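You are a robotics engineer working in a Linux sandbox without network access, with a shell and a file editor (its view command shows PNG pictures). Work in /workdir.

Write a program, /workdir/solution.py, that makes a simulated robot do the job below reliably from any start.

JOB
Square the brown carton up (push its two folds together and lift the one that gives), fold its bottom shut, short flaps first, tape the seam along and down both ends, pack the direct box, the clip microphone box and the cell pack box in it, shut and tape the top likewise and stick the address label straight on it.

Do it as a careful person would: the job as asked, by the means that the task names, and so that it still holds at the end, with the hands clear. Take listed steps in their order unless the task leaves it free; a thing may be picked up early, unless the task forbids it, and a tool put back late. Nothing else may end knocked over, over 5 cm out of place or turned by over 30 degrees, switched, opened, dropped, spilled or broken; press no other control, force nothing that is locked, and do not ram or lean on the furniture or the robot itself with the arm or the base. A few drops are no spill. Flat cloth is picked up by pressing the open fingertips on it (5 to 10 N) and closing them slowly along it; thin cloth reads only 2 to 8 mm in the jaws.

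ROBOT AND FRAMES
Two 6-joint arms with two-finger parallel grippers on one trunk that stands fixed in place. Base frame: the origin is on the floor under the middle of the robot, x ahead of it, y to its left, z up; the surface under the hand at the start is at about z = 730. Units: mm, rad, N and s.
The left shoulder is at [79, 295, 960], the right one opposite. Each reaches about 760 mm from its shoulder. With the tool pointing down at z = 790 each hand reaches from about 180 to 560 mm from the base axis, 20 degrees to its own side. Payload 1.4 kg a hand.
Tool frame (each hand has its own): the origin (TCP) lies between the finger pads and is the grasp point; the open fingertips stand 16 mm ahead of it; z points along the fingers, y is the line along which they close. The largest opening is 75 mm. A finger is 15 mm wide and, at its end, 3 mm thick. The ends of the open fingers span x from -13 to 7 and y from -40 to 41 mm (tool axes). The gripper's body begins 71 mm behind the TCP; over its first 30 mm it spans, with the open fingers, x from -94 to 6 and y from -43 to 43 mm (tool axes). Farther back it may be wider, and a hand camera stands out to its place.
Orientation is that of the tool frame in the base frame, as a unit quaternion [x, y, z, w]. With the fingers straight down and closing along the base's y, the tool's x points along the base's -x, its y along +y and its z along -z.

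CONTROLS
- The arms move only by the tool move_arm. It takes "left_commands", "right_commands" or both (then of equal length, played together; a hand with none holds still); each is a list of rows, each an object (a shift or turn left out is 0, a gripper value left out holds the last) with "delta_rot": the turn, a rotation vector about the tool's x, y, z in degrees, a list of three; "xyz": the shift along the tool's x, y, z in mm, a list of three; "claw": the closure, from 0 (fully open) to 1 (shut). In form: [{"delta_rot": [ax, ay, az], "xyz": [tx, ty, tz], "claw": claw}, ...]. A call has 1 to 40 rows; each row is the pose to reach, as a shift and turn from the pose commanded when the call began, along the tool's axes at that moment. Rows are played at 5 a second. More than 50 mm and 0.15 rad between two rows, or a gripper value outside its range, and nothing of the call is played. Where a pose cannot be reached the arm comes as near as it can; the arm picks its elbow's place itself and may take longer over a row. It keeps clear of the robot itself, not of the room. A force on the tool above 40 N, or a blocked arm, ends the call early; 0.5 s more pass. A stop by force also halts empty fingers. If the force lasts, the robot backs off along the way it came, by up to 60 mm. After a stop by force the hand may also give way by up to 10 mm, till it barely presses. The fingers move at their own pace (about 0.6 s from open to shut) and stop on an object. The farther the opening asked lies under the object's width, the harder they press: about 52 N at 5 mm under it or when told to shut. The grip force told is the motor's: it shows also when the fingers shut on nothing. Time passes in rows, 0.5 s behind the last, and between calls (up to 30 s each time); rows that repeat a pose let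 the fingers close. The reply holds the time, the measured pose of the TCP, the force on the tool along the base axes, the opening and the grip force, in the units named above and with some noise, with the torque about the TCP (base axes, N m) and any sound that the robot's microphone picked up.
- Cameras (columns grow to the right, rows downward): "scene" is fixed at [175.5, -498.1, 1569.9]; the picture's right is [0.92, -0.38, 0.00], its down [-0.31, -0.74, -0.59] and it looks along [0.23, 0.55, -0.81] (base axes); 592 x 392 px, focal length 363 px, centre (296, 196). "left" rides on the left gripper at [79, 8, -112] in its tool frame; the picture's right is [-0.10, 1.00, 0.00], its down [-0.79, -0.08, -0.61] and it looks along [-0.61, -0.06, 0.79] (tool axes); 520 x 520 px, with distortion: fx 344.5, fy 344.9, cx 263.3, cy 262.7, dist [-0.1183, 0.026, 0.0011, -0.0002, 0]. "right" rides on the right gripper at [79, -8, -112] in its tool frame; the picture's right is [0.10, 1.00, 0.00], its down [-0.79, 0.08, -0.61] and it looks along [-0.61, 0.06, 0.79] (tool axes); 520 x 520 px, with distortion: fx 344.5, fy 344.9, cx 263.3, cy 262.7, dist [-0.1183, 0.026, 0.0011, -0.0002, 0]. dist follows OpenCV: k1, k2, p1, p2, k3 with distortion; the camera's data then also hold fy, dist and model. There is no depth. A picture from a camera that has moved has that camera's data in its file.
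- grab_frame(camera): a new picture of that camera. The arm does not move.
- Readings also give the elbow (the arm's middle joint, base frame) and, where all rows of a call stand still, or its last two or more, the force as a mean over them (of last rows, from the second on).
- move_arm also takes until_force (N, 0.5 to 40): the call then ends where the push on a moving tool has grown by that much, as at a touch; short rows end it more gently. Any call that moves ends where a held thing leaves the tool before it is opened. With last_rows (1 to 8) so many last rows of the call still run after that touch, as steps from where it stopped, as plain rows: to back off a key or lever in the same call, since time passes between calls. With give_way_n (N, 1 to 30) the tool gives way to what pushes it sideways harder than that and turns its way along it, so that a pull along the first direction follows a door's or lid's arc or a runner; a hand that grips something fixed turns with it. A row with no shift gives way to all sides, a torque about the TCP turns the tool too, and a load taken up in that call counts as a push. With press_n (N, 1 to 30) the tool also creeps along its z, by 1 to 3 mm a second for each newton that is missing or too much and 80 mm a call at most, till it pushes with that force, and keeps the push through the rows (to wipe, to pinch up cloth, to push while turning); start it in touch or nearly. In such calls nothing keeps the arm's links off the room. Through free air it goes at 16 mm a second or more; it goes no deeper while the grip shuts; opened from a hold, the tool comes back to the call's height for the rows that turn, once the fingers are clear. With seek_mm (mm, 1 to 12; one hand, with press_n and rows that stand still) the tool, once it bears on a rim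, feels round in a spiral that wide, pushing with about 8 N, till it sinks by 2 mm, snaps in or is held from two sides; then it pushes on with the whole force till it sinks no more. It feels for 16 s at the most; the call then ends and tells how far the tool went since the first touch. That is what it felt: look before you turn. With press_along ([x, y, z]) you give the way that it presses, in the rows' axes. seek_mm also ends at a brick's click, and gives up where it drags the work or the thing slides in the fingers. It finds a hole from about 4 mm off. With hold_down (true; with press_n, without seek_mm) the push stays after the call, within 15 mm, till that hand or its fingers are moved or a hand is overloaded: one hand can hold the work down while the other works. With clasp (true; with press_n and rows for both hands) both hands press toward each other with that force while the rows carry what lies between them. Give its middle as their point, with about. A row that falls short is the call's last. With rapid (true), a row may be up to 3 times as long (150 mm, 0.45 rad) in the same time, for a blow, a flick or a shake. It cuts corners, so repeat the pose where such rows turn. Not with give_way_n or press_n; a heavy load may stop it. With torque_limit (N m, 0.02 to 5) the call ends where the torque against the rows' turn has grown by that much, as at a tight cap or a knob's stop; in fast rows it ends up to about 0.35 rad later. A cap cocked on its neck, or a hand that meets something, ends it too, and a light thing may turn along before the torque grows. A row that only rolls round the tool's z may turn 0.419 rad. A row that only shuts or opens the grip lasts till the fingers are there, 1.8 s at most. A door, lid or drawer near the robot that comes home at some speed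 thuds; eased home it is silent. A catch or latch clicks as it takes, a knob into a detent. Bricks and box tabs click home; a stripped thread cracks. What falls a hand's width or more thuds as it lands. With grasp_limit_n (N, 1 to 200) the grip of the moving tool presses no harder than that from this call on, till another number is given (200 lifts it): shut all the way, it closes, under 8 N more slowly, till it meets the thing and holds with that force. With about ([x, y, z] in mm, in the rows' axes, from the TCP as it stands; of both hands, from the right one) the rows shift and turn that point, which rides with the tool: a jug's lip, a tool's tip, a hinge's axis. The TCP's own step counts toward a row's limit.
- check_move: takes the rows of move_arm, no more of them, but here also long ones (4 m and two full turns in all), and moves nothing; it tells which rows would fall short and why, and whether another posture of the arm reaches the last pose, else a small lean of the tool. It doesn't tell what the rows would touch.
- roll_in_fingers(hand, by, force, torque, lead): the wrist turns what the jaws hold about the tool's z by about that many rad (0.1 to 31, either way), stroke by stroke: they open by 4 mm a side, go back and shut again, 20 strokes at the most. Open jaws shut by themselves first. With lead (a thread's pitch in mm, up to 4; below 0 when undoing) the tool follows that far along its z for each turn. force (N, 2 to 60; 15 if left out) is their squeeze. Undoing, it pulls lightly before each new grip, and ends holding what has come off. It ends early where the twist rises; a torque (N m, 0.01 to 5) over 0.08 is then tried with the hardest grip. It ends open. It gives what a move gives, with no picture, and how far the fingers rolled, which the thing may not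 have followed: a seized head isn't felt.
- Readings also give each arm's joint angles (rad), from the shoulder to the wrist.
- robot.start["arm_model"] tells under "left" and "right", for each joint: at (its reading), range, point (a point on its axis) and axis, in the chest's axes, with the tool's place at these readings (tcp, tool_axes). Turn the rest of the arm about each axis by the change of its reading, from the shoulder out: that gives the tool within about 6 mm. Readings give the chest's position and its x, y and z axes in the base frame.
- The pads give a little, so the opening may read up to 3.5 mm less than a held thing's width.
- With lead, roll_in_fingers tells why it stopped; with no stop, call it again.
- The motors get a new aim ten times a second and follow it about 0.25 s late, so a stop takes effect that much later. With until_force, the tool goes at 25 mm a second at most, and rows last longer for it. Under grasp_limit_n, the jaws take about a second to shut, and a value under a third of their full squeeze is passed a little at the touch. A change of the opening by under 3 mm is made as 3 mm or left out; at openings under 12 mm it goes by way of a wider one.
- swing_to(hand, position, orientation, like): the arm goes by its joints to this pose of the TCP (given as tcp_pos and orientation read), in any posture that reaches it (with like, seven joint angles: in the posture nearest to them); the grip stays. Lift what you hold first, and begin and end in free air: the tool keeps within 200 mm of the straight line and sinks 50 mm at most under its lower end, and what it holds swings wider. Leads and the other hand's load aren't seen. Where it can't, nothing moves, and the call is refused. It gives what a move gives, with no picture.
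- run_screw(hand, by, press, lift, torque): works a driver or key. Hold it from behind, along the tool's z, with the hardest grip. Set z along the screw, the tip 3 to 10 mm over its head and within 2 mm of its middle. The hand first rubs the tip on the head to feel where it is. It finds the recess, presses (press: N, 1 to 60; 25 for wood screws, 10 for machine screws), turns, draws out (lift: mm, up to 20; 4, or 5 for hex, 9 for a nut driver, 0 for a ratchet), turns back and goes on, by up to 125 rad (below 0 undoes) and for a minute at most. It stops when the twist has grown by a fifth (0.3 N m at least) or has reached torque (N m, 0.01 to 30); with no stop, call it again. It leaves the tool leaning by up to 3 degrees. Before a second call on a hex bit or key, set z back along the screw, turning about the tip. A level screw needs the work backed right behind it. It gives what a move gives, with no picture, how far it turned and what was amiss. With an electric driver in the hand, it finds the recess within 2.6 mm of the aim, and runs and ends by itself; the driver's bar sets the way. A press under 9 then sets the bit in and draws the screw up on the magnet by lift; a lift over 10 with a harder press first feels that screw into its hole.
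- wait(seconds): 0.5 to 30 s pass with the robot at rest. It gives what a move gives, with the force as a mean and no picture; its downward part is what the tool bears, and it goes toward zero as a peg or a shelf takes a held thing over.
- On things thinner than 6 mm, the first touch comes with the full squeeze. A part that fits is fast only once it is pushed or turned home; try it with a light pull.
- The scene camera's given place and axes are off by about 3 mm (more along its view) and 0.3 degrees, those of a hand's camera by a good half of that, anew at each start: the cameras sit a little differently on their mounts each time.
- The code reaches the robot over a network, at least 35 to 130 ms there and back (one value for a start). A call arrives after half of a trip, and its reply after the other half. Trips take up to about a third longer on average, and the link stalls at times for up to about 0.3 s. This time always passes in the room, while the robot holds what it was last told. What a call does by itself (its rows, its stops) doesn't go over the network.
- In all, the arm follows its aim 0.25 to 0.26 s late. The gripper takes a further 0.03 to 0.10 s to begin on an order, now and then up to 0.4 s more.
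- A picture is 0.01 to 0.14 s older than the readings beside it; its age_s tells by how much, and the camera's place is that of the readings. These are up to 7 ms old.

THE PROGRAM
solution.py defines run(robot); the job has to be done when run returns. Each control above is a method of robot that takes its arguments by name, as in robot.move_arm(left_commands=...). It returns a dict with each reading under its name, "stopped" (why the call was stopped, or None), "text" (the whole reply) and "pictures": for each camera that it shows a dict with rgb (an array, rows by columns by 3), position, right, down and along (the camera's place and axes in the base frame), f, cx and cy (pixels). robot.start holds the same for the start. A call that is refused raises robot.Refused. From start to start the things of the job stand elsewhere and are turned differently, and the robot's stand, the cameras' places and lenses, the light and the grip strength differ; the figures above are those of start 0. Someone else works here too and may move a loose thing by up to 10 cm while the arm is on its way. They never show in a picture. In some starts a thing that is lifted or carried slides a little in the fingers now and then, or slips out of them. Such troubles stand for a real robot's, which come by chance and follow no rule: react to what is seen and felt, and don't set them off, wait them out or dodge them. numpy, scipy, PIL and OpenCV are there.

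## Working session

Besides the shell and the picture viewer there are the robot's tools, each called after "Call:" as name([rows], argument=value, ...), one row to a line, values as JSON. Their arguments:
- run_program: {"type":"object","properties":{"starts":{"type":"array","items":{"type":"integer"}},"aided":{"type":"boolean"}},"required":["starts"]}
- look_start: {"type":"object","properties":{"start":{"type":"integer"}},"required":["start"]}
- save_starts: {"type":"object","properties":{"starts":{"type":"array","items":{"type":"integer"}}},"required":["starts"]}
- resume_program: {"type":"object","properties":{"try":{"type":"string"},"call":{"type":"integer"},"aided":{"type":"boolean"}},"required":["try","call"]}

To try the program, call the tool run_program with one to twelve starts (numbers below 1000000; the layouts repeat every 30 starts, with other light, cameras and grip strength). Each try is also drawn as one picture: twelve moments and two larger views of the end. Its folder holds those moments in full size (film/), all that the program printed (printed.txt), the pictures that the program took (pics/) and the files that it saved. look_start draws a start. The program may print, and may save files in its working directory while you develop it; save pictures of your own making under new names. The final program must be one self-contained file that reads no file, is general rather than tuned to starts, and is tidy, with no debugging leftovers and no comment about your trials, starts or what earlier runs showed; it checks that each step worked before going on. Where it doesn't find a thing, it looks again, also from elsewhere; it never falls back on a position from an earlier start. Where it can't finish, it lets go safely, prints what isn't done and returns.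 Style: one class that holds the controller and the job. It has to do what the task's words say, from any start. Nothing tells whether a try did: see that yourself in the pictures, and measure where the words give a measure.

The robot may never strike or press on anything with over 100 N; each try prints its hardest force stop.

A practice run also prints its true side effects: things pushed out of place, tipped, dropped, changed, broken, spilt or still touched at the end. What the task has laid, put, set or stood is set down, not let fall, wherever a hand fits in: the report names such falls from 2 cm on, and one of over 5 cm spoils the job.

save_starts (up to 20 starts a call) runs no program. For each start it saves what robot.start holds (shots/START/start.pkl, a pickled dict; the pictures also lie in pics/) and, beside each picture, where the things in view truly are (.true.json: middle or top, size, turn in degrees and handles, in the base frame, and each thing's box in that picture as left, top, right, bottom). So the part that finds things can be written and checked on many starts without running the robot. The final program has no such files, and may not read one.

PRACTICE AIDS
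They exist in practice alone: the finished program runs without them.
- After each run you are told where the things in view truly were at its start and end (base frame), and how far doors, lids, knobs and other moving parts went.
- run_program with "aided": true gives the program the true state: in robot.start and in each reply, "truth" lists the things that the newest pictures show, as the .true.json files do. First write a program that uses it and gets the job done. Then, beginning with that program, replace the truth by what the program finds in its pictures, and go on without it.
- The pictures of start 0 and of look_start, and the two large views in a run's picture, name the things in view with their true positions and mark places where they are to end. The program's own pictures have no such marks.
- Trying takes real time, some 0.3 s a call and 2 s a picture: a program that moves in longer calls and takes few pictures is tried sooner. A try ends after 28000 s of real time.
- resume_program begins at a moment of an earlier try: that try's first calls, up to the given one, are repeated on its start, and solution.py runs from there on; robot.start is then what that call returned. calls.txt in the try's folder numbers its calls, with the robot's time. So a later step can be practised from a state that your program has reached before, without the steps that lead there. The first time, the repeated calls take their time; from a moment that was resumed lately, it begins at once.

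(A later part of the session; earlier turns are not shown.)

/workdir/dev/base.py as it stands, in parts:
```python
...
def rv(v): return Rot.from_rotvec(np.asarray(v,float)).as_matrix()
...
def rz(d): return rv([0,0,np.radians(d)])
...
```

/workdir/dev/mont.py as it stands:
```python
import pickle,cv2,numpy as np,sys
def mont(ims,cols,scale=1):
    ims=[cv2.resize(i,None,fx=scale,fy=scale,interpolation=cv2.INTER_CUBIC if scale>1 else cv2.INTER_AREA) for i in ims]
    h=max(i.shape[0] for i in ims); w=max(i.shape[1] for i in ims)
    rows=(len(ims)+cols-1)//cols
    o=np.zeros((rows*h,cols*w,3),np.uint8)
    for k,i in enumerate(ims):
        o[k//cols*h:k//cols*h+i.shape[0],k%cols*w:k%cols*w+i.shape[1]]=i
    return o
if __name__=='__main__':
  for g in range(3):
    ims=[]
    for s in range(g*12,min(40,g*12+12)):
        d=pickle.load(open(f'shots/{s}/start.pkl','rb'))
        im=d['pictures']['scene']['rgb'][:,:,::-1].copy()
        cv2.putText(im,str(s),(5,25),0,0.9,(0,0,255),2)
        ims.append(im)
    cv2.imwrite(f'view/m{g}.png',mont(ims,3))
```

View /workdir/view/a.png

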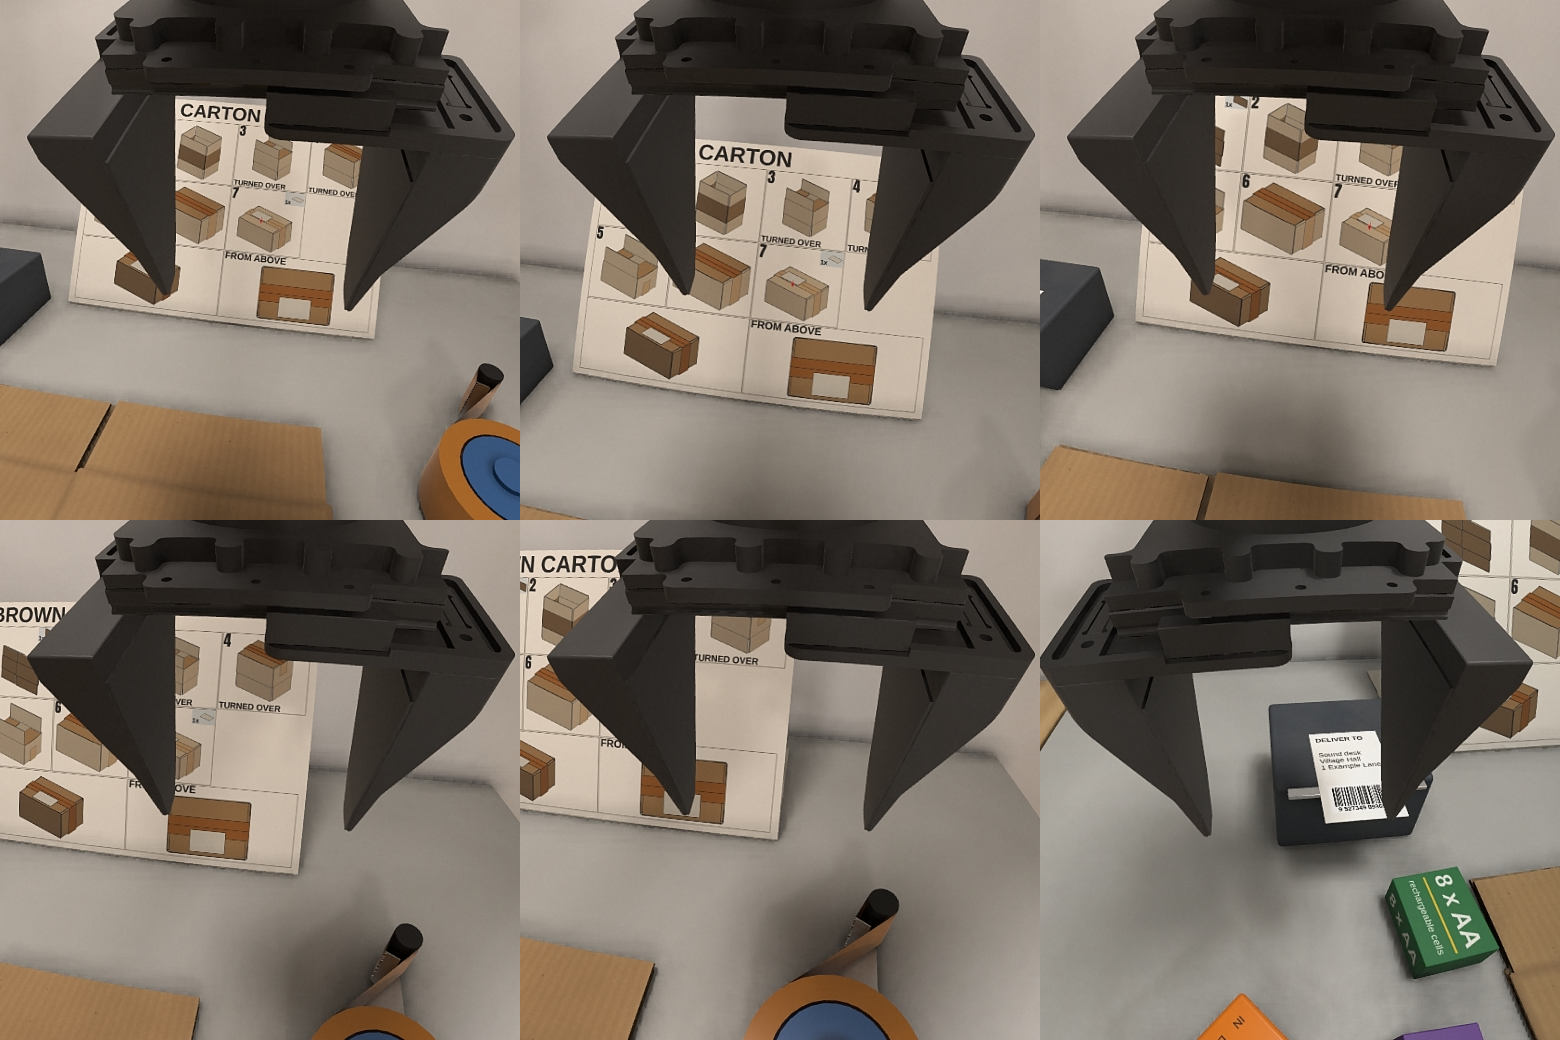

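View /workdir/runs/004_start16/film.png

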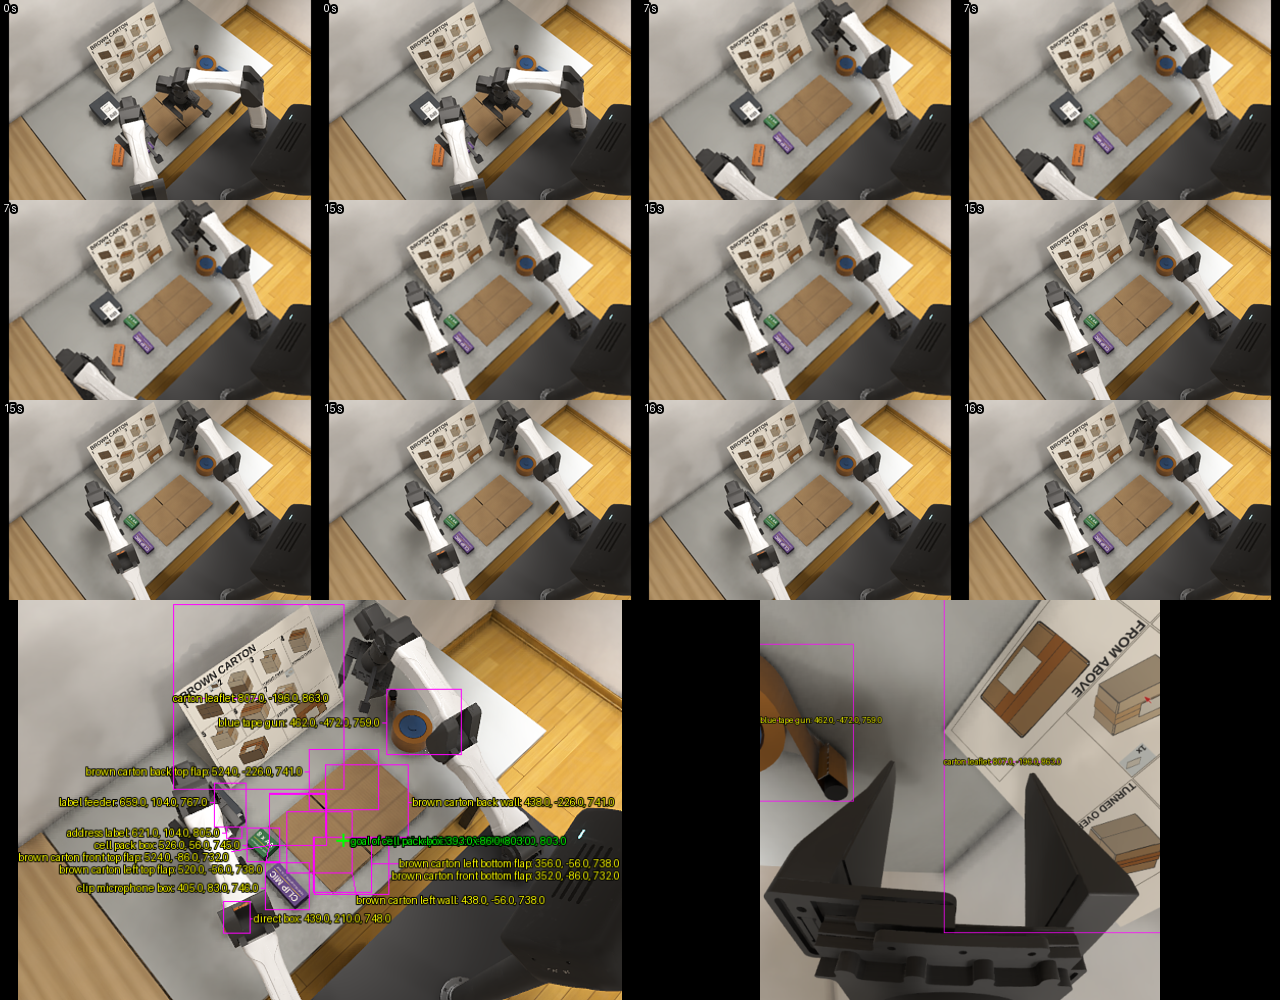

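```bash
cd /workdir; cat > dev/kin0.py <<'E'
import pickle,numpy as np,sys
sys.path.insert(0,'dev')
from base import *
for s in (0,1,2,9,16):
  d=pickle.load(open(f'shots/{s}/start.pkl','rb'))
  for h in ('left','right'):
    m=d['arm_model'][h]; q=np.array(m['at']); P=np.array(m['point']); X=np.array(m['axis']); t=np.array(m['tcp']); T=np.array(m['tool_axes'])
    # undo to zero config
    q0=np.array([0,0,0,np.pi/2,np.pi/2,np.pi/2,0])
    P=P.copy();X=X.copy()
    for j in range(7):
        if j==2: continue
        R=rv(X[j]/np.linalg.norm(X[j])*(q0[j]-q[j]))
        for k in range(j+1,7):
            P[k]=P[j]+R@(P[k]-P[j]); X[k]=R@X[k]
        t=P[j]+R@(t-P[j]); T=T@R.T
    if s<2: print(s,h,P.round(1).tolist(),X.round(3).tolist(),T.round(3).tolist())
    print(t.round(1))
E
python3 dev/kin0.py
cat > dev/camerr.py <<'E'
import pickle,numpy as np,sys,json
sys.path.insert(0,'dev')
from base import *
from scipy.optimize import least_squares
def proj(c,P,dR=np.eye(3),dp=0):
    R=dR@np.array([c['right'],c['down'],c['along']]).T
    Q=(P-c['position']-dp)@R; x=Q[:,0]/Q[:,2]; y=Q[:,1]/Q[:,2]
    if 'dist' in c:
        k1,k2,p1,p2,k3=c['dist']; r=x*x+y*y; g=1+k1*r+k2*r*r
        x,y=x*g+2*p1*x*y+p2*(r+2*x*x),y*g+p1*(r+2*y*y)+2*p2*x*y
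    return np.c_[c['f']*x+c['cx'],c.get('fy',c['f'])*y+c['cy']]
S=np.array([[a,b,c] for a in(-.5,.5) for b in(-.5,.5) for c in(-.5,.5)])
for s in range(0,40):
  d=pickle.load(open(f'shots/{s}/start.pkl','rb'))
  o=f'{s} '
  for h in ('scene','left','right'):
    c=d['pictures'][h]
    T=[t for t in json.load(open(f'shots/{s}/pics/000_{h}.true.json'))['things'] if 'box' in t and t['name'] in('direct box','clip microphone box','cell pack box','address label','brown carton') and min(t['box'])>0 and max(t['box'])<515]
    if len(T)<2: continue
    def res(x):
        r=[]
        for t in T:
            U=proj(c,(S*t['size'])@rz(t['yaw']).T+t['centre'],rv(x[:3]),x[3:])
            r+=list(np.r_[U.min(0),U.max(0)]-t['box'])
        return np.r_[r,x[3:]/8]
    f=least_squares(res,np.zeros(6))
    o+=f" {h} n={len(T)} r={np.degrees(f.x[:3]).round(1)} p={f.x[3:].round(0)} rms={np.sqrt(np.mean(f.fun**2)):.1f}"
  print(o)
E
python3 dev/camerr.py | head -24
```

```text
0 left [[60.0, 300.0, -40.9], [80.0, 300.0, 0.0], [80.0, 300.0, 0.0], [80.0, 300.0, 264.0], [325.0, 300.0, 324.0], [364.5, 300.0, 250.0], [324.9, 300.0, 214.7]] [[0.0, 0.0, -1.0], [-0.0, 1.0, 0.0], [0.0, 0.0, 0.0], [-0.0, 1.0, -0.0], [-0.0, 1.0, -0.0], [1.0, 0.0, -0.0], [0.0, 0.0, 1.0]] [[-1.0, -0.0, 0.0], [-0.0, 1.0, -0.0], [-0.0, -0.0, -1.0]]
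[281.  300.   83.7]
0 right [[60.0, -300.0, -40.9], [80.0, -300.0, 0.0], [80.0, -300.0, 0.0], [80.0, -300.0, 264.0], [325.1, -300.0, 323.9], [364.5, -300.0, 249.9], [325.1, -300.0, 214.6]] [[0.0, 0.0, 1.0], [-0.0, 1.0, 0.0], [0.0, 0.0, 0.0], [-0.0, 1.0, 0.0], [-0.0, 1.0, 0.0], [-1.0, -0.0, 0.0], [-0.0, 0.0, -1.0]] [[-1.0, 0.0, 0.0], [0.0, 1.0, 0.0], [-0.0, 0.0, -1.0]]
[ 281.  -300.1   83.6]
1 left [[60.0, 300.0, -40.9], [79.9, 300.0, 0.0], [79.9, 300.0, 0.0], [80.0, 299.9, 264.0], [324.9, 300.0, 324.0], [364.5, 300.0, 250.0], [325.0, 300.0, 214.7]] [[0.0, 0.0, -1.0], [0.0, 1.0, 0.0], [0.0, 0.0, 0.0], [0.0, 1.0, -0.0], [0.0, 1.0, 0.0], [1.0, -0.0, 0.0], [-0.0, 0.0, 1.0]] [[-1.0, 0.0, -0.0], [0.0, 1.0, -0.0], [0.0, -0.0, -1.0]]
[281.  300.   83.8]
1 right [[60.0, -300.0, -40.9], [80.0, -300.0, 0.0], [80.0, -300.0, 0.0], [80.0, -300.0, 264.0], [324.9, -299.9, 324.0], [364.5, -299.9, 250.0], [325.0, -300.0, 214.7]] [[0.0, 0.0, 1.0], [-0.0, 1.0, 0.0], [0.0, 0.0, 0.0], [-0.0, 1.0, 0.0], [-0.0, 1.0, 0.0], [-1.0, -0.0, -0.0], [0.0, -0.0, -1.0]] [[-1.0, -0.0, -0.0], [-0.0, 1.0, -0.0], [0.0, -0.0, -1.0]]
[ 281.  -300.    83.7]
[281.  300.   83.7]
[ 281.  -299.9   83.7]
[281.1 300.   83.7]
[ 280.9 -300.    83.6]
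[281.1 300.   83.7]
[ 281.  -299.9   83.6]
0  scene n=3 r=[-0.4 -0.7 -1.6] p=[-16.  12.  -5.] rms=4.5 left n=5 r=[-17.5  15.   -3.1] p=[ 95. 131.   4.] rms=13.9 right n=4 r=[-6.8 -1.3 -5.5] p=[-24.  66.  57.] rms=5.1
1  scene n=3 r=[-0.2  0.6  0.3] p=[ 3.  0. -2.] rms=0.9 left n=4 r=[-1.7  3.   2.3] p=[ 6. 18.  9.] rms=5.2 right n=3 r=[-67.5 -66.5 -23.9] p=[-132.  322. -376.] rms=31.6
2  scene n=4 r=[0.  0.  0.1] p=[-0.  1.  3.] rms=0.5
3  scene n=4 r=[0.1 0.  0.6] p=[-3. -1. 13.] rms=1.4 left n=4 r=[ 2.1 -1.4 -1.4] p=[-13.   0. -10.] rms=2.0
4  scene n=4 r=[-0.2 -0.   0.4] p=[ 1. -0.  0.] rms=0.3 left n=2 r=[-2.5  3.2  0.6] p=[ 1. -9.  8.] rms=1.3 right n=4 r=[ 4.2 14.9  8.2] p=[158. -79.  71.] rms=14.0
5  scene n=4 r=[0.2 0.5 0.3] p=[ 0. -0.  3.] rms=0.4 left n=3 r=[-3.6  6.6  4.2] p=[16. 46. 37.] rms=8.1 right n=2 r=[-11.6   1.3   1.1] p=[-55.  35. 113.] rms=6.6
6  scene n=4 r=[-0.1  0.1  0. ] p=[1. 1. 0.] rms=0.4 left n=5 r=[-21.3  -6.7   0.3] p=[-33. 108. -64.] rms=10.2 right n=3 r=[-25.4 -12.8  -5.6] p=[-89. 164.  11.] rms=12.4
7  scene n=4 r=[-0.5  0.4  1.4] p=[3. 6. 2.] rms=4.6 left n=4 r=[-17.8   8.6  -9.6] p=[ 62. 157.  35.] rms=13.8 right n=2 r=[-5.4  1.3  3.9] p=[-5. -1. 16.] rms=11.8
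8  scene n=4 r=[ 0.2 -0.1 -0.5] p=[-2.  2. 23.] rms=2.8 left n=5 r=[-8.1  1.1  2.7] p=[ 2. 39. 11.] rms=9.5 right n=2 r=[-15.   -8.   -6.5] p=[-90.  89.  75.] rms=17.9
9  scene n=4 r=[-0.4  0.1  0.1] p=[0. 0. 1.] rms=0.3
10  scene n=4 r=[ 0.  -0.  -0.1] p=[-1.  1.  4.] rms=0.3 right n=4 r=[ -9.8 -10.1  -4.5] p=[-64.  86.  -4.] rms=17.8
11  scene n=4 r=[-1.8  1.   4.3] p=[17.  2. 15.] rms=11.3 left n=5 r=[-18.7  19.1  -8.5] p=[111. 136.  52.] rms=15.6 right n=2 r=[-11.5  -1.5  15. ] p=[-74.  -7. 122.] rms=8.0
12  scene n=4 r=[-0.2 -0.1  0.3] p=[ 0. -0.  2.] rms=0.4 left n=2 r=[ 0.8 -1.6  2. ] p=[-0.  5.  6.] rms=0.7
13  scene n=4 r=[-0.   0.8  4.1] p=[ -6. -11.  29.] rms=5.5 left n=5 r=[-18.4   9.7  -9.9] p=[ 64. 174.   6.] rms=18.2 right n=2 r=[ 1.8  2.2 -4.1] p=[-31.  -1.  21.] rms=6.9
14  scene n=4 r=[-0.   0.1 -0.2] p=[ 0. -0.  2.] rms=0.5 left n=3 r=[-12.2   1.3   6.3] p=[-11.  54. -16.] rms=11.2 right n=3 r=[-18.6  -8.7  -5.9] p=[-56.  84.  39.] rms=19.8
15  scene n=4 r=[ 0.2  0.1 -0.2] p=[-2.  1. -1.] rms=1.2 left n=5 r=[-9.4  2.1  3.2] p=[-2. 52. -6.] rms=9.4 right n=2 r=[-7.3  0.5 -1.2] p=[-26.  29.  65.] rms=4.5
16  scene n=3 r=[-0.3  0.3  1.3] p=[ 6.  3. -2.] rms=8.4 left n=5 r=[-6.6  6.7 -1.9] p=[32. 63. 21.] rms=3.3 right n=2 r=[-5.4 -1.3 -0.5] p=[-3. -1.  4.] rms=24.0
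17  scene n=3 r=[ 0.8  0.8 -1.3] p=[  9. -10.   8.] rms=6.6 left n=4 r=[ 0.   1.5 -0.7] p=[ 7. 12.  1.] rms=2.4 right n=2 r=[-11.4 -21.7   2.4] p=[-120.   51.  -50.] rms=7.3
18  scene n=4 r=[-0.3  0.   0.2] p=[0. 1. 2.] rms=0.4 left n=2 r=[-0.4  1.6 -2.1] p=[-22.   5.  12.] rms=2.7 right n=3 r=[-5.2 -4.6  6. ] p=[-2. -0.  4.] rms=16.4
19  scene n=4 r=[ 0.8  2.7 -4. ] p=[  3. -15.  49.] rms=7.4 left n=4 r=[ 0.3 -2.   1.5] p=[-11.   6.  -7.] rms=4.3 right n=3 r=[-9.  -0.3 -1.1] p=[-23.  38.  68.] rms=4.6
20  scene n=3 r=[ 1.9 -0.2 -7.2] p=[-6. -2. -1.] rms=10.2 left n=5 r=[-11.   -3.7  -3.8] p=[-14.  60. -28.] rms=7.0 right n=2 r=[ 1.3 -0.5 -0.9] p=[-6. -0. -3.] rms=1.9
21  scene n=4 r=[0.  0.1 0.1] p=[ 1.  0. -2.] rms=0.4 right n=3 r=[-14.3   1.8  -2.3] p=[ 9. 97. 66.] rms=8.7
22  scene n=4 r=[-0.5 -0.8  2.6] p=[ -2. -11.  12.] rms=2.4 left n=4 r=[-10.5  -1.9   1.9] p=[-24.  46.  28.] rms=9.0 right n=2 r=[ 8.   3.2 -1.6] p=[ 10. -56.   1.] rms=5.4
23  scene n=4 r=[-0.1 -0.2 -0.4] p=[ 1. -1. -1.] rms=0.3 right n=2 r=[-15.4  -3.5  10.9] p=[-1. 61. 84.] rms=5.9
```

```bash
cd /workdir; cat > dev/base.py <<'E'
import numpy as np, cv2, pickle, os, time, json
from scipy.spatial.transform import Rotation as Rot
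np.set_printoptions(suppress=True,linewidth=200,precision=2)
def rv(v): return Rot.from_rotvec(np.asarray(v,float)).as_matrix()
def rx(d):
    c,s=np.cos(np.radians(d)),np.sin(np.radians(d)); return np.array([[1,0,0],[0,c,-s],[0,s,c]])
def ry(d):
    c,s=np.cos(np.radians(d)),np.sin(np.radians(d)); return np.array([[c,0,s],[0,1,0],[-s,0,c]])
def rz(d):
    c,s=np.cos(np.radians(d)),np.sin(np.radians(d)); return np.array([[c,-s,0],[s,c,0],[0,0,1]])
DOWN=np.diag([-1.,1,-1])
def A(*a): return np.array(a,float)
def unit(v): return v/np.linalg.norm(v)
SIDE={'left':1,'right':-1}
LO=A(-2.583,-1.536,0.035,-1.536,0.035,-2.059); HI=A(3.019,2.059,3.054,1.536,3.107,2.059)
def frames(h,q):
    """joint points, axes, tcp, R"""
    sg=-SIDE[h]; d=np.degrees(q)
    P=[A(60,300*SIDE[h],960)]; R=rz(sg*d[0]); X=[A(0,0,sg)]
    P.append(P[-1]+R@A(20,0,0)); X+= [R[:,1]]*3; R=R@ry(d[1])
    P.append(P[-1]+R@A(0,0,264)); R=R@ry(d[2]-90)
    P.append(P[-1]+R@A(245,0,60)); R=R@ry(d[3]-90)
    P.append(P[-1]+R@A(0,0,-74)); X.append(-sg*R[:,0]); R=R@rx(-sg*(d[4]-90))
    P.append(P[-1]); X.append(-sg*R[:,2]); R=R@rz(-sg*d[5])
    return np.array(P),np.array(X),P[-1]+R@A(-44,0,-166.3),R@DOWN
def fk(h,q): return frames(h,q)[2:]
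def ik(h,p,R,flip=False):
    sg=-SIDE[h]; W=p-R@A(44,0,166.3)-A(60,300*SIDE[h],960)
    a=np.arctan2(W[1],W[0]); M=rz(-np.degrees(a))@R@DOWN
    z=M[:,2]; b=np.arcsin(np.clip(-z[1],-1,1)); pitch=np.arctan2(z[0],z[2])
    N=rx(-np.degrees(b))@ry(-np.degrees(pitch))@M; c=np.arctan2(N[1,0],N[0,0])
    r=np.hypot(W[0],W[1])-20+74*np.sin(pitch); zz=W[2]+74*np.cos(pitch)
    L2=np.hypot(245,60); D=np.hypot(r,zz); ce=(D*D-264**2-L2**2)/(2*264*L2)
    if abs(ce)>1: return None
    e=np.arccos(ce); q2=np.arctan2(r,zz)-np.arctan2(L2*np.sin(e),264+L2*ce); q3=e+np.arctan2(60,245)
    q4=(pitch+np.pi-q2-q3+np.pi)%(2*np.pi)-np.pi
    return A(sg*a,q2,q3,q4,np.pi/2-sg*b,-sg*c)
def margin(h,p,R):
    q=ik(h,p,R)
    if q is None: return -1
    m=np.minimum(q-LO,HI-q); m[2]=min(m[2],q[2]-0.40)
    return m.min()
def tool(z,x=None,y=None):
    z=unit(np.asarray(z,float))
    if x is not None:
        x=unit(np.asarray(x,float)-z*np.dot(x,z)); y=np.cross(z,x)
    else:
        y=unit(np.asarray(y,float)-z*np.dot(y,z)); x=np.cross(y,z)
    return np.array([x,y,z]).T
def proj(c,P,R=None,p=None):
    if R is None: R=np.array([c['right'],c['down'],c['along']]).T
    if p is None: p=c['position']
    Q=(np.asarray(P)-p)@R; x=Q[...,0]/Q[...,2]; y=Q[...,1]/Q[...,2]
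    if 'dist' in c:
        k1,k2,p1,p2,k3=c['dist']; r=x*x+y*y; g=1+k1*r+k2*r*r
        x,y=x*g+2*p1*x*y+p2*(r+2*x*x),y*g+p1*(r+2*y*y)+2*p2*x*y
    return np.stack([c['f']*x+c['cx'],c.get('fy',c['f'])*y+c['cy']],-1)
class Dev:
    def __init__(s,robot):
        s.r=robot; s.last=robot.start; s.cmd={}; s.n=0
        for h in('left','right'): s.cmd[h]=s.pose(h)
    def pose(s,h):
        return np.array(s.last[h+'_tcp_pos'],float),Rot.from_quat(s.last[h+'_orientation']).as_matrix()
    def q(s,h): return np.delete(s.last[h+'_joint angles'],2)
    def rows(s,h,poses,claw=None):
        p0,R0=s.cmd[h]; out=[]
        for p,R in poses:
            d={'xyz':(R0.T@(p-p0)).tolist(),'delta_rot':np.degrees(Rot.from_matrix(R0.T@R).as_rotvec()).tolist()}
            if claw is not None: d['claw']=claw
            out.append(d)
        return out
    def go(s,left=None,right=None,step=30,astep=0.12,claw={},hold=0,**kw):
        T={h:t for h,t in(('left',left),('right',right)) if t is not None}
        n=1
        for h,(p,R) in T.items():
            p0,R0=s.cmd[h]
            n=max(n,int(np.ceil(np.linalg.norm(p-p0)/step)),int(np.ceil(Rot.from_matrix(R0.T@R).magnitude()/astep)))
        P={}
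        for h,(p,R) in T.items():
            p0,R0=s.cmd[h]; w=Rot.from_matrix(R0.T@R).as_rotvec()
            P[h]=[(p0+(p-p0)*k/n,R0@rv(w*k/n)) for k in range(1,n+1)]+[(p,R)]*hold
        return s.play(P,claw,**kw)
    def jgo(s,left=None,right=None,claw={},hold=0,**kw):
        T={h:t for h,t in(('left',left),('right',right)) if t is not None}
        Q={h:(ik(h,*s.cmd[h]),ik(h,*t)) for h,t in T.items()}
        n=1
        while True:
            P={h:[fk(h,a+(b-a)*k/n) for k in range(n+1)] for h,(a,b) in Q.items()}
            if all(np.linalg.norm(a[0]-b[0])<40 and Rot.from_matrix(a[1].T@b[1]).magnitude()<0.13 for L in P.values() for a,b in zip(L,L[1:])): break
            n+=1
        return s.play({h:L[1:]+[L[-1]]*hold for h,L in P.items()},claw,**kw)
    def play(s,P,claw={},**kw):
        n=len(next(iter(P.values())))
        for h in P:
            for p,R in P[h]:
                if margin(h,p,R)<0.0: raise Exception(f'unreachable {h} {p} {ik(h,p,R)}')
        for i in range(0,n,40):
            a={h+'_commands':s.rows(h,P[h][i:i+40],claw.get(h)) for h in P}
            s.last=s.r.move_arm(**a,**kw)
            for h in P: s.cmd[h]=P[h][i:i+40][-1]
            ex={k:v for k,v in s.last.items() if k not in KNOWN and 'joints allow' not in k and 'mean force' not in k}
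            if ex: print('EXTRA',ex)
            if s.last['stopped']:
                print('STOP',s.last['stopped'])
                for h in P: s.cmd[h]=s.pose(h)
                break
        return s.last
    def grip(s,h,c,n=1,**kw): return s.play({h:[s.cmd[h]]*n},{h:c},**kw)
    def pic(s,c,name=None):
        r=s.r.grab_frame(camera=c); p=r['pictures'][c]
        if name:
            pickle.dump((r,s.last),open(name+'.pkl','wb')); cv2.imwrite(name+'.png',p['rgb'][:,:,::-1])
        if 'truth' in r: s.truth={t['name']:t for t in r['truth']}
        return r
    def show(s,tag='',hands=('left','right')):
        o=f"{tag} t={s.last['t']:.1f}"
        for h in hands:
            p,R=s.pose(h); c,Rc=s.cmd[h]
            o+=f" | {h[0]} p={p.round(1)} e={(p-c).round(1)} er={np.degrees(Rot.from_matrix(R@Rc.T).as_rotvec()).round(1)} F={s.last[h+'_contact_force']} w={s.last[h+'_width']}"
        print(o)
KNOWN={'stopped','text','t','truth','pictures','chest position','chest axes'}|{h+k for h in SIDE for k in('_tcp_pos','_orientation','_contact_force','_wrist_torque','_width','_gripper_force','_joint angles','_elbow')}
CAMP={'left':A(79,8,-112),'right':A(79,-8,-112)}
E
python3 - <<'E'
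import sys,pickle; sys.path.insert(0,'dev')
from base import *
for k in range(1,9):
    r=pickle.load(open(f'runs/004_start16/a{k}.pkl','rb'))
    if k==1: print(r.keys())
for s in (0,1,2,9):
  d=pickle.load(open(f'shots/{s}/start.pkl','rb'))
  for h in SIDE:
    q=np.delete(d[h+'_joint angles'],2); p,R=fk(h,q); print(p-d[h+'_tcp_pos'],Rot.from_matrix(R.T@Rot.from_quat(d[h+'_orientation']).as_matrix()).magnitude(),ik(h,p,R)-q)
q=A(0.3,1.155,0.342,1.356,1.614,0.293);print(fk('left',q)[0],Rot.from_matrix(fk('left',q)[1]).as_quat())
for i in range(5):
    q=np.random.uniform(LO,HI); q[1]=abs(q[1])*.5; q[2]=np.random.uniform(.3,2)
    for h in SIDE: print(ik(h,*fk(h,q))-q)
E
```

```text
dict_keys(['stopped', 'text', 'taken', 'truth', 'pictures'])
[-0.2   0.65 -0.17] 0.002710371545568581 [-0. -0.  0.  0.  0. -0.]
[ 0.02  0.02 -0.01] 0.0012140450102365022 [-0. -0.  0. -0.  0.  0.]
[-0.33  0.08  0.23] 0.0010765986455184282 [-0. -0.  0.  0.  0.  0.]
[-0.05  0.75  0.13] 0.0022098657909861235 [ 0. -0.  0. -0.  0.  0.]
[-0.53  0.46 -0.24] 0.00261367918693981 [-0. -0. -0.  0.  0.  0.]
[0.66 0.33 0.53] 0.0031770500019106043 [ 0.  0. -0.  0.  0.  0.]
[-0.58  0.3  -0.48] 0.000877123766769369 [ 0. -0.  0.  0.  0.  0.]
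[0.26 0.02 0.18] 0.0011266592245317538 [ 0.  0.  0. -0.  0.  0.]
[564.25 138.24 901.81] [ 0.    0.99 -0.02  0.14]
[ 0.  0. -0.  0.  0. -0.]
[ 0.  0. -0.  0.  0. -0.]
[ 0. -0.  0. -0.  0.  0.]
[ 0. -0.  0. -0.  0.  0.]
[ 0.  0. -0.  0.  0.  0.]
[ 0.  0. -0.  0.  0.  0.]
[ 0.  0. -0.  0. -0.  0.]
[ 0.  0. -0.  0. -0.  0.]
[ 0. -0.  0. -0. -0. -0.]
[ 0. -0.  0. -0. -0. -0.]
```

```bash
cd /workdir; cat >> dev/base.py <<'E'
def camR(h):
    s=SIDE[h]; al=unit(A(-0.61,-0.061*s,0.79)); ri=unit(A(-0.0995*s,0.995,0)); ri=unit(ri-al*(ri@al)); return np.array([ri,np.cross(al,ri),al]).T
def look(h,target,dist,R,px=(0,-0.42)):
    d=R@camR(h)@unit(A(px[0],px[1],1))
    return np.asarray(target,float)-d*dist-R@CAMP[h],R
def radial(h,p): return np.degrees(np.arctan2(p[1]-300*SIDE[h],p[0]-60))
E
cat > dev/e2.py <<'E'
def run(robot):
    d=Dev(robot); rng=np.random.default_rng(1)
    T={t['name']:t for t in d.pic('scene')['truth']}
    C=A(*T['brown carton inside']['top']); C[2]=735
    d.jgo(left=(A(250,400,1000),rz(28)@DOWN))
    for h in('right','left'):
        k=0
        while k<14:
            tg=C+A(rng.uniform(-30,100),rng.uniform(0,130),0)
            R=rz(radial(h,tg)+rng.uniform(-70,70))@ry(rng.uniform(-35,15))@rx(rng.uniform(-25,25))@DOWN
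            p,R=look(h,tg,rng.uniform(290,400),R)
            if margin(h,p,R)<0.06 or p[2]<850 or p[0]>560: continue
            d.jgo(**{h:(p,R)},hold=1); d.show(str(k),[h]); d.pic(h,f'{h}{k}'); k+=1
        d.jgo(**{h:(A(250,400*SIDE[h],1000),rz(28*SIDE[h])@DOWN)})
    d.pic('scene','scene')
    if 'blue tape gun' in d.truth and robot.start['pictures']['scene']['position'][1]>290:
        g=d.truth['blue tape gun']; G=A(*g['centre']); Rg=rz(g['yaw']); h='right'
        for k,(tg,ds,R) in enumerate([(A(0,0,0),360,rz(-20)@ry(5)@DOWN),(A(110,0,0),220,rz(-20)@ry(-10)@DOWN),(A(110,0,0),220,rz(-100)@rx(20)@ry(-25)@DOWN),(A(110,0,0),220,rz(70)@ry(-25)@DOWN),(A(-50,0,0),260,rz(60)@ry(-25)@DOWN),(A(-50,0,0),260,rz(-90)@ry(-25)@DOWN)]):
            p,R=look(h,G+Rg@tg,ds,R); 
            print(p,ik(h,p,R))
            if margin(h,p,R)<0.02: continue
            d.jgo(right=(d.cmd[h][0]*A(1,1,0)+A(0,0,900),d.cmd[h][1])) if k else None
            d.jgo(right=(p,R),hold=1); d.show(f'g{k}',[h]); d.pic(h,f'g{k}')
E
cat dev/base.py dev/e2.py > solution.py
```

```text
(no output)
```

Call:
run_program(starts=[16,46], aided=true)

```text
start 16: the program ran to its end; ended at 94 s after 70 calls; force stops 0; side effects: none; picture: runs/005_start16/film.png
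truly, at the start (base frame, mm): brown carton middle [438.0, -86.0, 732.0], turned -90.0 degrees; direct box middle [439.0, 210.0, 748.0], turned 133.0 degrees; brown carton inside top [393.0, -86.0, 803.0], turned -90.0 degrees; clip microphone box middle [405.0, 83.0, 746.0], turned -1.0 degrees; cell pack box middle [526.0, 56.0, 745.0], turned -176.0 degrees; address label middle [621.0, 104.0, 805.0], turned -90.0 degrees; brown carton front bottom flap middle [352.0, -86.0, 732.0], turned to 0.0 degrees (shut 90.0, open 0.0); brown carton left bottom flap middle [356.0, -56.0, 738.0], turned to 0.0 degrees (shut 90.0, open 0.0); brown carton back bottom flap middle [352.0, -226.0, 741.0], turned to 0.0 degrees (shut 90.0, open 0.0); brown carton left wall middle [438.0, -56.0, 738.0], turned to 2.0 degrees (shut 90.0, open 0.0); brown carton back wall middle [438.0, -226.0, 741.0], turned to 178.0 degrees (shut 90.0, open 0.0); brown carton left top flap middle [520.0, -56.0, 738.0], turned to 0.0 degrees (shut 90.0, open 0.0); brown carton front top flap middle [524.0, -86.0, 732.0], turned to 0.0 degrees (shut 90.0, open 0.0); brown carton back top flap middle [524.0, -226.0, 741.0], turned to 0.0 degrees (shut 90.0, open 0.0); blue tape gun middle [462.0, -472.0, 759.0], turned 10.0 degrees; label feeder middle [659.0, 104.0, 767.0], turned -90.0 degrees
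truly, at the end (base frame, mm): brown carton middle [438.0, -86.0, 732.0], turned -90.0 degrees; direct box middle [439.0, 210.0, 748.0], turned 133.0 degrees; brown carton inside top [393.0, -86.0, 803.0], turned -90.0 degrees; clip microphone box middle [405.0, 83.0, 746.0], turned -1.0 degrees; cell pack box middle [526.0, 56.0, 745.0], turned -176.0 degrees; address label middle [621.0, 104.0, 805.0], turned -90.0 degrees; blue tape gun middle [462.0, -472.0, 759.0], turned 10.0 degrees; brown carton back wall middle [438.0, -226.0, 741.0], turned to 178.0 degrees (shut 90.0, open 0.0); brown carton back bottom flap middle [352.0, -226.0, 741.0], turned to 0.0 degrees (shut 90.0, open 0.0); brown carton back top flap middle [524.0, -226.0, 741.0], turned to 0.0 degrees (shut 90.0, open 0.0); brown carton front bottom flap middle [352.0, -86.0, 732.0], turned to 0.0 degrees (shut 90.0, open 0.0); brown carton front top flap middle [524.0, -86.0, 732.0], turned to 0.0 degrees (shut 90.0, open 0.0); brown carton left wall middle [438.0, -56.0, 738.0], turned to 2.0 degrees (shut 90.0, open 0.0); brown carton left bottom flap middle [356.0, -56.0, 738.0], turned to 0.0 degrees (shut 90.0, open 0.0); brown carton left top flap middle [520.0, -56.0, 738.0], turned to 0.0 degrees (shut 90.0, open 0.0)
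truly, parts that move: brown carton front bottom flap turns from 90 (shut) to 0 (open) degrees: 0 at the start, 0 to 0 on the way, 0 at the end; brown carton left bottom flap turns from 90 (shut) to 0 (open) degrees: 0 at the start, 0 to 0 on the way, 0 at the end; brown carton back bottom flap turns from 90 (shut) to 0 (open) degrees: 0 at the start, 0 to 0 on the way, 0 at the end; brown carton left wall turns from 90 (shut) to 0 (open) degrees: 2 at the start, 2 to 2 on the way, 2 at the end; brown carton back wall turns from 90 (shut) to 0 (open) degrees: 178 at the start, 178 to 178 on the way, 178 at the end; brown carton left top flap turns from 90 (shut) to 0 (open) degrees: 0 at the start, 0 to 0 on the way, 0 at the end; brown carton front top flap turns from 90 (shut) to 0 (open) degrees: 0 at the start, 0 to 0 on the way, 0 at the end; brown carton back top flap turns from 90 (shut) to 0 (open) degrees: 0 at the start, 0 to 0 on the way, 0 at the end
, 1.7, -0.6] w=75.0
9 t=23.9 | r p=[472.7 -64.  915.8] e=[ 1.3 -0.5  1.6] er=[-0.2 -0.4 -0.2] F=[-2.8, -0.9, -0.2] w=75.0
10 t=27.6 | r p=[355.2   7.4 933.8] e=[ 0.2  0.3 -0.5] er=[-0.2  0.3  0.2] F=[2.9, 3.5, 0.6] w=75.0
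11 t=29.6 | r p=[ 402.4 -113.4  942. ] e=[0.1 0.5 1.3] er=[-0.2  0.  -0.2] F=[0.8, 0.7, 0.1] w=75.0
12 t=32.0 | r p=[411.4 -36.4 932.1] e=[0.7 0.2 0.7] er=[-0.  -0.3 -0.3] F=[-2.6, -0.8, -0.3] w=75.0
13 t=34.8 | r p=[287.4 -33.8 943.3] e=[ 0.2  0.2 -1.4] er=[0.1 0.1 0.3] F=[1.0, 1.5, 0.4] w=75.0
0 t=41.0 | l p=[367.7  86.3 979.4] e=[-0.7 -2.4  0.6] er=[0.1 0.  0.1] F=[-0.2, 1.1, 0.4] w=75.0
1 t=43.0 | l p=[321.4  19.  931. ] e=[-0.1 -0.5 -0. ] er=[-0.   0.1 -0.2] F=[-1.9, 2.3, -0.3] w=75.0
2 t=46.9 | l p=[350.4  41.4 912.6] e=[-0.3  0.7 -0.7] er=[0.2 0.2 0.1] F=[-0.8, 0.0, -0.7] w=75.0
3 t=49.7 | l p=[287.7 -54.1 947.6] e=[ 1.   0.7 -0.8] er=[-0.3  0.3  0.1] F=[0.4, -0.1, 0.4] w=75.0
4 t=51.3 | l p=[392.3  -7.6 912.8] e=[-1.1  2.9  2. ] er=[-0.1  0.1 -0.1] F=[-0.7, 0.4, 0.5] w=75.0
5 t=53.1 | l p=[355.4  34.9 987.5] e=[ 0.2  1.2 -0. ] er=[0.1 0.1 0.4] F=[4.1, -2.0, 1.6] w=75.0
6 t=55.7 | l p=[486.4  81.2 890.3] e=[-1.3  0.5 -0.4] er=[0.3 0.1 0.3] F=[-2.4, 1.4, -1.3] w=75.0
7 t=57.8 | l p=[383.7   5.8 991.8] e=[ 1.  -1.4 -1.7] er=[-0.   0.3  0.1] F=[0.4, 0.2, -0.2] w=75.0
8 t=60.6 | l p=[366.4  30.2 959.2] e=[0.7 1.7 1.2] er=[0.2 0.  0.1] F=[1.4, -0.8, -0.2] w=75.0
9 t=63.0 | l p=[355.1 -24.5 919.5] e=[-0.8  1.1 -0.8] er=[-0.1  0.4  0. ] F=[1.0, -2.1, 1.2] w=75.0
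10 t=66.4 | l p=[303.2  -8.5 871.9] e=[-0.1  0.9 -0.3] er=[ 0.2 -0.1  0.4] F=[1.4, -1.2, 0.2] w=75.0
11 t=68.8 | l p=[364.5  20.4 874.8] e=[1.2 1.2 0.5] er=[ 0.2 -0.   0.3] F=[-1.1, 0.8, -0.1] w=75.0
12 t=70.8 | l p=[287.6  40.2 959.5] e=[-0.2  1.7 -1.5] er=[ 0.2 -0.1 -0. ] F=[0.5, 0.9, -0.5] w=75.0
13 t=73.0 | l p=[361.8 -15.4 956.4] e=[0.1 1.4 0.3] er=[-0.1 -0.6  0. ] F=[-1.9, 2.0, -1.0] w=75.0
[ 467.86 -475.5   995.  ] None
[ 575.3  -452.24  861.81] None
[ 542.52 -425.34  854.19] [-0.2   0.64  1.53  0.61  2.    1.55]
g2 t=81.0 | r p=[ 543.5 -424.5  856.4] e=[1.  0.8 2.2] er=[ 0.1 -0.   0.1] F=[-1.9, -0.3, 0.1] w=75.0
[ 560.51 -473.07  859.46] None
[ 387.65 -521.6   890.11] [-0.67  0.55  1.47  1.19  1.14 -1.73]
g4 t=88.0 | r p=[ 387.2 -521.4  890.3] e=[-0.4  0.2  0.2] er=[-0.1 -0.1 -0.1] F=[-1.6, 2.8, -0.6] w=75.0
[ 414.05 -432.69  890.11] [-0.28  0.38  1.72  0.91  1.99  1.26]
g5 t=94.0 | r p=[ 414.2 -432.2  891.4] e=[0.1 0.5 1.3] er=[ 0.2 -0.2 -0. ] F=[-1.4, -0.1, -0.1] w=75.0

start 46: the program ran to its end; ended at 81 s after 61 calls; force stops 0; side effects: none; picture: runs/005_start46/film.png
truly, at the start (base frame, mm): brown carton middle [438.0, -86.0, 732.0], turned -90.0 degrees; direct box middle [439.0, 210.0, 748.0], turned 133.0 degrees; brown carton inside top [393.0, -86.0, 803.0], turned -90.0 degrees; clip microphone box middle [405.0, 83.0, 746.0], turned -1.0 degrees; cell pack box middle [526.0, 56.0, 745.0], turned -176.0 degrees; address label middle [621.0, 104.0, 805.0], turned -90.0 degrees; brown carton back bottom flap middle [352.0, -226.0, 741.0], turned to 0.0 degrees (shut 90.0, open 0.0); brown carton front bottom flap middle [352.0, -86.0, 732.0], turned to 0.0 degrees (shut 90.0, open 0.0); brown carton back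 wall middle [438.0, -226.0, 741.0], turned to 178.0 degrees (shut 90.0, open 0.0); brown carton left bottom flap middle [356.0, -56.0, 738.0], turned to 0.0 degrees (shut 90.0, open 0.0); brown carton left wall middle [438.0, -56.0, 738.0], turned to 2.0 degrees (shut 90.0, open 0.0); brown carton back top flap middle [524.0, -226.0, 741.0], turned to 0.0 degrees (shut 90.0, open 0.0); brown carton front top flap middle [524.0, -86.0, 732.0], turned to 0.0 degrees (shut 90.0, open 0.0); brown carton left top flap middle [520.0, -56.0, 738.0], turned to 0.0 degrees (shut 90.0, open 0.0); blue tape gun middle [462.0, -472.0, 759.0], turned 10.0 degrees; label feeder middle [659.0, 104.0, 767.0], turned -90.0 degrees
truly, at the end (base frame, mm): brown carton middle [438.0, -86.0, 732.0], turned -90.0 degrees; direct box middle [439.0, 210.0, 748.0], turned 133.0 degrees; brown carton inside top [393.0, -86.0, 803.0], turned -90.0 degrees; clip microphone box middle [405.0, 83.0, 746.0], turned -1.0 degrees; cell pack box middle [526.0, 56.0, 745.0], turned -176.0 degrees; address label middle [621.0, 104.0, 805.0], turned -90.0 degrees; brown carton right bottom flap middle [355.0, -256.0, 734.0], turned to -0.0 degrees (shut 90.0, open 0.0); brown carton back bottom flap middle [352.0, -226.0, 741.0], turned to 0.0 degrees (shut 90.0, open 0.0); blue tape gun middle [462.0, -472.0, 759.0], turned 10.0 degrees; brown carton back wall middle [438.0, -226.0, 741.0], turned to 178.0 degrees (shut 90.0, open 0.0); brown carton back top flap middle [524.0, -226.0, 741.0], turned to 0.0 degrees (shut 90.0, open 0.0); brown carton front bottom flap middle [352.0, -86.0, 732.0], turned to 0.0 degrees (shut 90.0, open 0.0); brown carton left bottom flap middle [356.0, -56.0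, 738.0], turned to 0.0 degrees (shut 90.0, open 0.0)
truly, parts that move: brown carton back bottom flap turns from 90 (shut) to 0 (open) degrees: 0 at the start, 0 to 0 on the way, 0 at the end; brown carton front bottom flap turns from 90 (shut) to 0 (open) degrees: 0 at the start, 0 to 0 on the way, 0 at the end; brown carton back wall turns from 90 (shut) to 0 (open) degrees: 178 at the start, 178 to 178 on the way, 178 at the end; brown carton left bottom flap turns from 90 (shut) to 0 (open) degrees: 0 at the start, 0 to 0 on the way, 0 at the end; brown carton left wall turns from 90 (shut) to 0 (open) degrees: 2 at the start, 2 to 2 on the way, 2 at the end; brown carton back top flap turns from 90 (shut) to 0 (open) degrees: 0 at the start, 0 to 0 on the way, 0 at the end; brown carton front top flap turns from 90 (shut) to 0 (open) degrees: 0 at the start, 0 to 0 on the way, 0 at the end; brown carton left top flap turns from 90 (shut) to 0 (open) degrees: 0 at the start, 0 to 0 on the way, 0 at the end
11.2 | r p=[ 266.2 -134.5  940.8] e=[-0.1  1.2 -1.4] er=[-0.2  0.2  0.1] F=[1.6, 1.0, 0.7] w=75.1
4 t=13.5 | r p=[ 433.6 -108.3  977.1] e=[-1.   1.8  0.3] er=[ 0.1 -0.2 -0.2] F=[-2.4, -1.1, -1.0] w=75.1
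5 t=15.6 | r p=[ 393.  -176.9  940.3] e=[-0.6  0.3 -0.6] er=[-0.3  0.2  0.1] F=[3.3, 0.9, 0.6] w=75.1
6 t=17.6 | r p=[473.7 -54.5 906.1] e=[-0.3  2.   0.9] er=[ 0.3 -0.2 -0.1] F=[-4.0, -2.5, -0.2] w=75.1
7 t=19.3 | r p=[ 424.1 -161.7  911. ] e=[-0.1  1.2 -0.9] er=[ 0.1  0.8 -0.2] F=[2.3, -0.1, -0.5] w=75.1
8 t=22.2 | r p=[320.3 -56.9 900.7] e=[-0.4  0.3 -1.2] er=[-0.2  0.3  0.1] F=[1.3, 1.5, -0.2] w=75.1
9 t=25.4 | r p=[473.2 -63.2 914.8] e=[1.8 0.3 0.6] er=[ 0.1 -0.2 -0. ] F=[1.9, 1.5, -0.6] w=75.1
10 t=29.1 | r p=[354.2   8.1 933.3] e=[-0.8  1.  -1. ] er=[-0.2  0.2  0.1] F=[3.1, 2.3, 0.1] w=75.1
11 t=31.2 | r p=[ 403.2 -114.2  941.2] e=[ 0.9 -0.3  0.5] er=[-0.2  0.1 -0.1] F=[3.2, 1.2, 0.5] w=75.1
12 t=33.8 | r p=[410.3 -36.3 932.9] e=[-0.4  0.3  1.5] er=[ 0.  -0.1 -0.1] F=[1.1, -0.1, -1.0] w=75.1
13 t=36.8 | r p=[288.1 -32.4 945.1] e=[0.9 1.6 0.4] er=[0.1 0.3 0.2] F=[1.7, 3.1, 0.7] w=75.1
0 t=43.1 | l p=[369.8  88.2 979.9] e=[ 1.4 -0.5  1.1] er=[0.  0.1 0.1] F=[-2.9, 0.6, -0.7] w=75.1
1 t=45.3 | l p=[322.4  18.9 930.4] e=[ 0.9 -0.6 -0.6] er=[-0.3  0.1  0.1] F=[0.7, 0.6, 0.4] w=75.1
2 t=49.2 | l p=[351.2  42.  912.6] e=[ 0.5  1.3 -0.7] er=[0.5 0.1 0.3] F=[1.1, -0.5, -0.3] w=75.1
3 t=52.1 | l p=[286.7 -54.5 948.9] e=[0.  0.3 0.5] er=[-0.1  0.1  0.1] F=[0.6, -0.2, 0.7] w=75.1
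4 t=53.9 | l p=[392.5  -8.8 911.8] e=[-0.9  1.7  1. ] er=[ 0.1  0.  -0.1] F=[-2.2, 2.4, -0.5] w=75.1
5 t=55.8 | l p=[356.2  32.8 986.4] e=[ 1.  -0.9 -1.1] er=[ 0.2 -0.1  0.4] F=[1.4, -0.8, 0.4] w=75.1
6 t=58.6 | l p=[486.5  81.4 891.3] e=[-1.2  0.7  0.6] er=[0.2 0.  0.2] F=[-1.2, 1.3, -1.0] w=75.1
7 t=60.7 | l p=[381.7   6.9 992. ] e=[-1.  -0.3 -1.5] er=[ 0.3  0.1 -0.1] F=[1.2, -1.5, 0.6] w=75.1
8 t=63.6 | l p=[365.4  29.  958. ] e=[-0.3  0.5 -0. ] er=[ 0.3 -0.  -0.3] F=[3.6, -3.3, 0.8] w=75.1
9 t=66.2 | l p=[355.  -24.5 919. ] e=[-0.9  1.1 -1.3] er=[ 0.2  0.4 -0. ] F=[0.7, -2.1, -0.5] w=75.1
10 t=69.7 | l p=[303.8  -7.5 872.3] e=[0.5 1.9 0.1] er=[0.2 0.  0.4] F=[0.1, -0.9, -1.0] w=75.1
11 t=72.2 | l p=[364.4  19.6 874.3] e=[ 1.1  0.4 -0. ] er=[ 0.1 -0.   0.2] F=[2.0, -1.3, -1.3] w=75.1
12 t=74.4 | l p=[289.3  37.9 959.7] e=[ 1.5 -0.6 -1.3] er=[-0.1  0.  -0.1] F=[0.7, -0.5, 0.5] w=75.1
13 t=76.7 | l p=[362.  -16.1 955.9] e=[ 0.3  0.7 -0.2] er=[ 0.  -0.4  0.3] F=[-2.6, 1.3, -0.3] w=75.1
```

```bash
cd /workdir; python3 - <<'E'
import cv2,sys
sys.path.insert(0,'dev')
from mont import mont
ims=[cv2.rotate(cv2.imread(f'runs/005_start16/{k}.png')[:340],cv2.ROTATE_180) for k in ('g2','g4','g5','right3')]
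cv2.imwrite('view/a.png',mont(ims,2,1.7))
E
```

```text
(no output)
```

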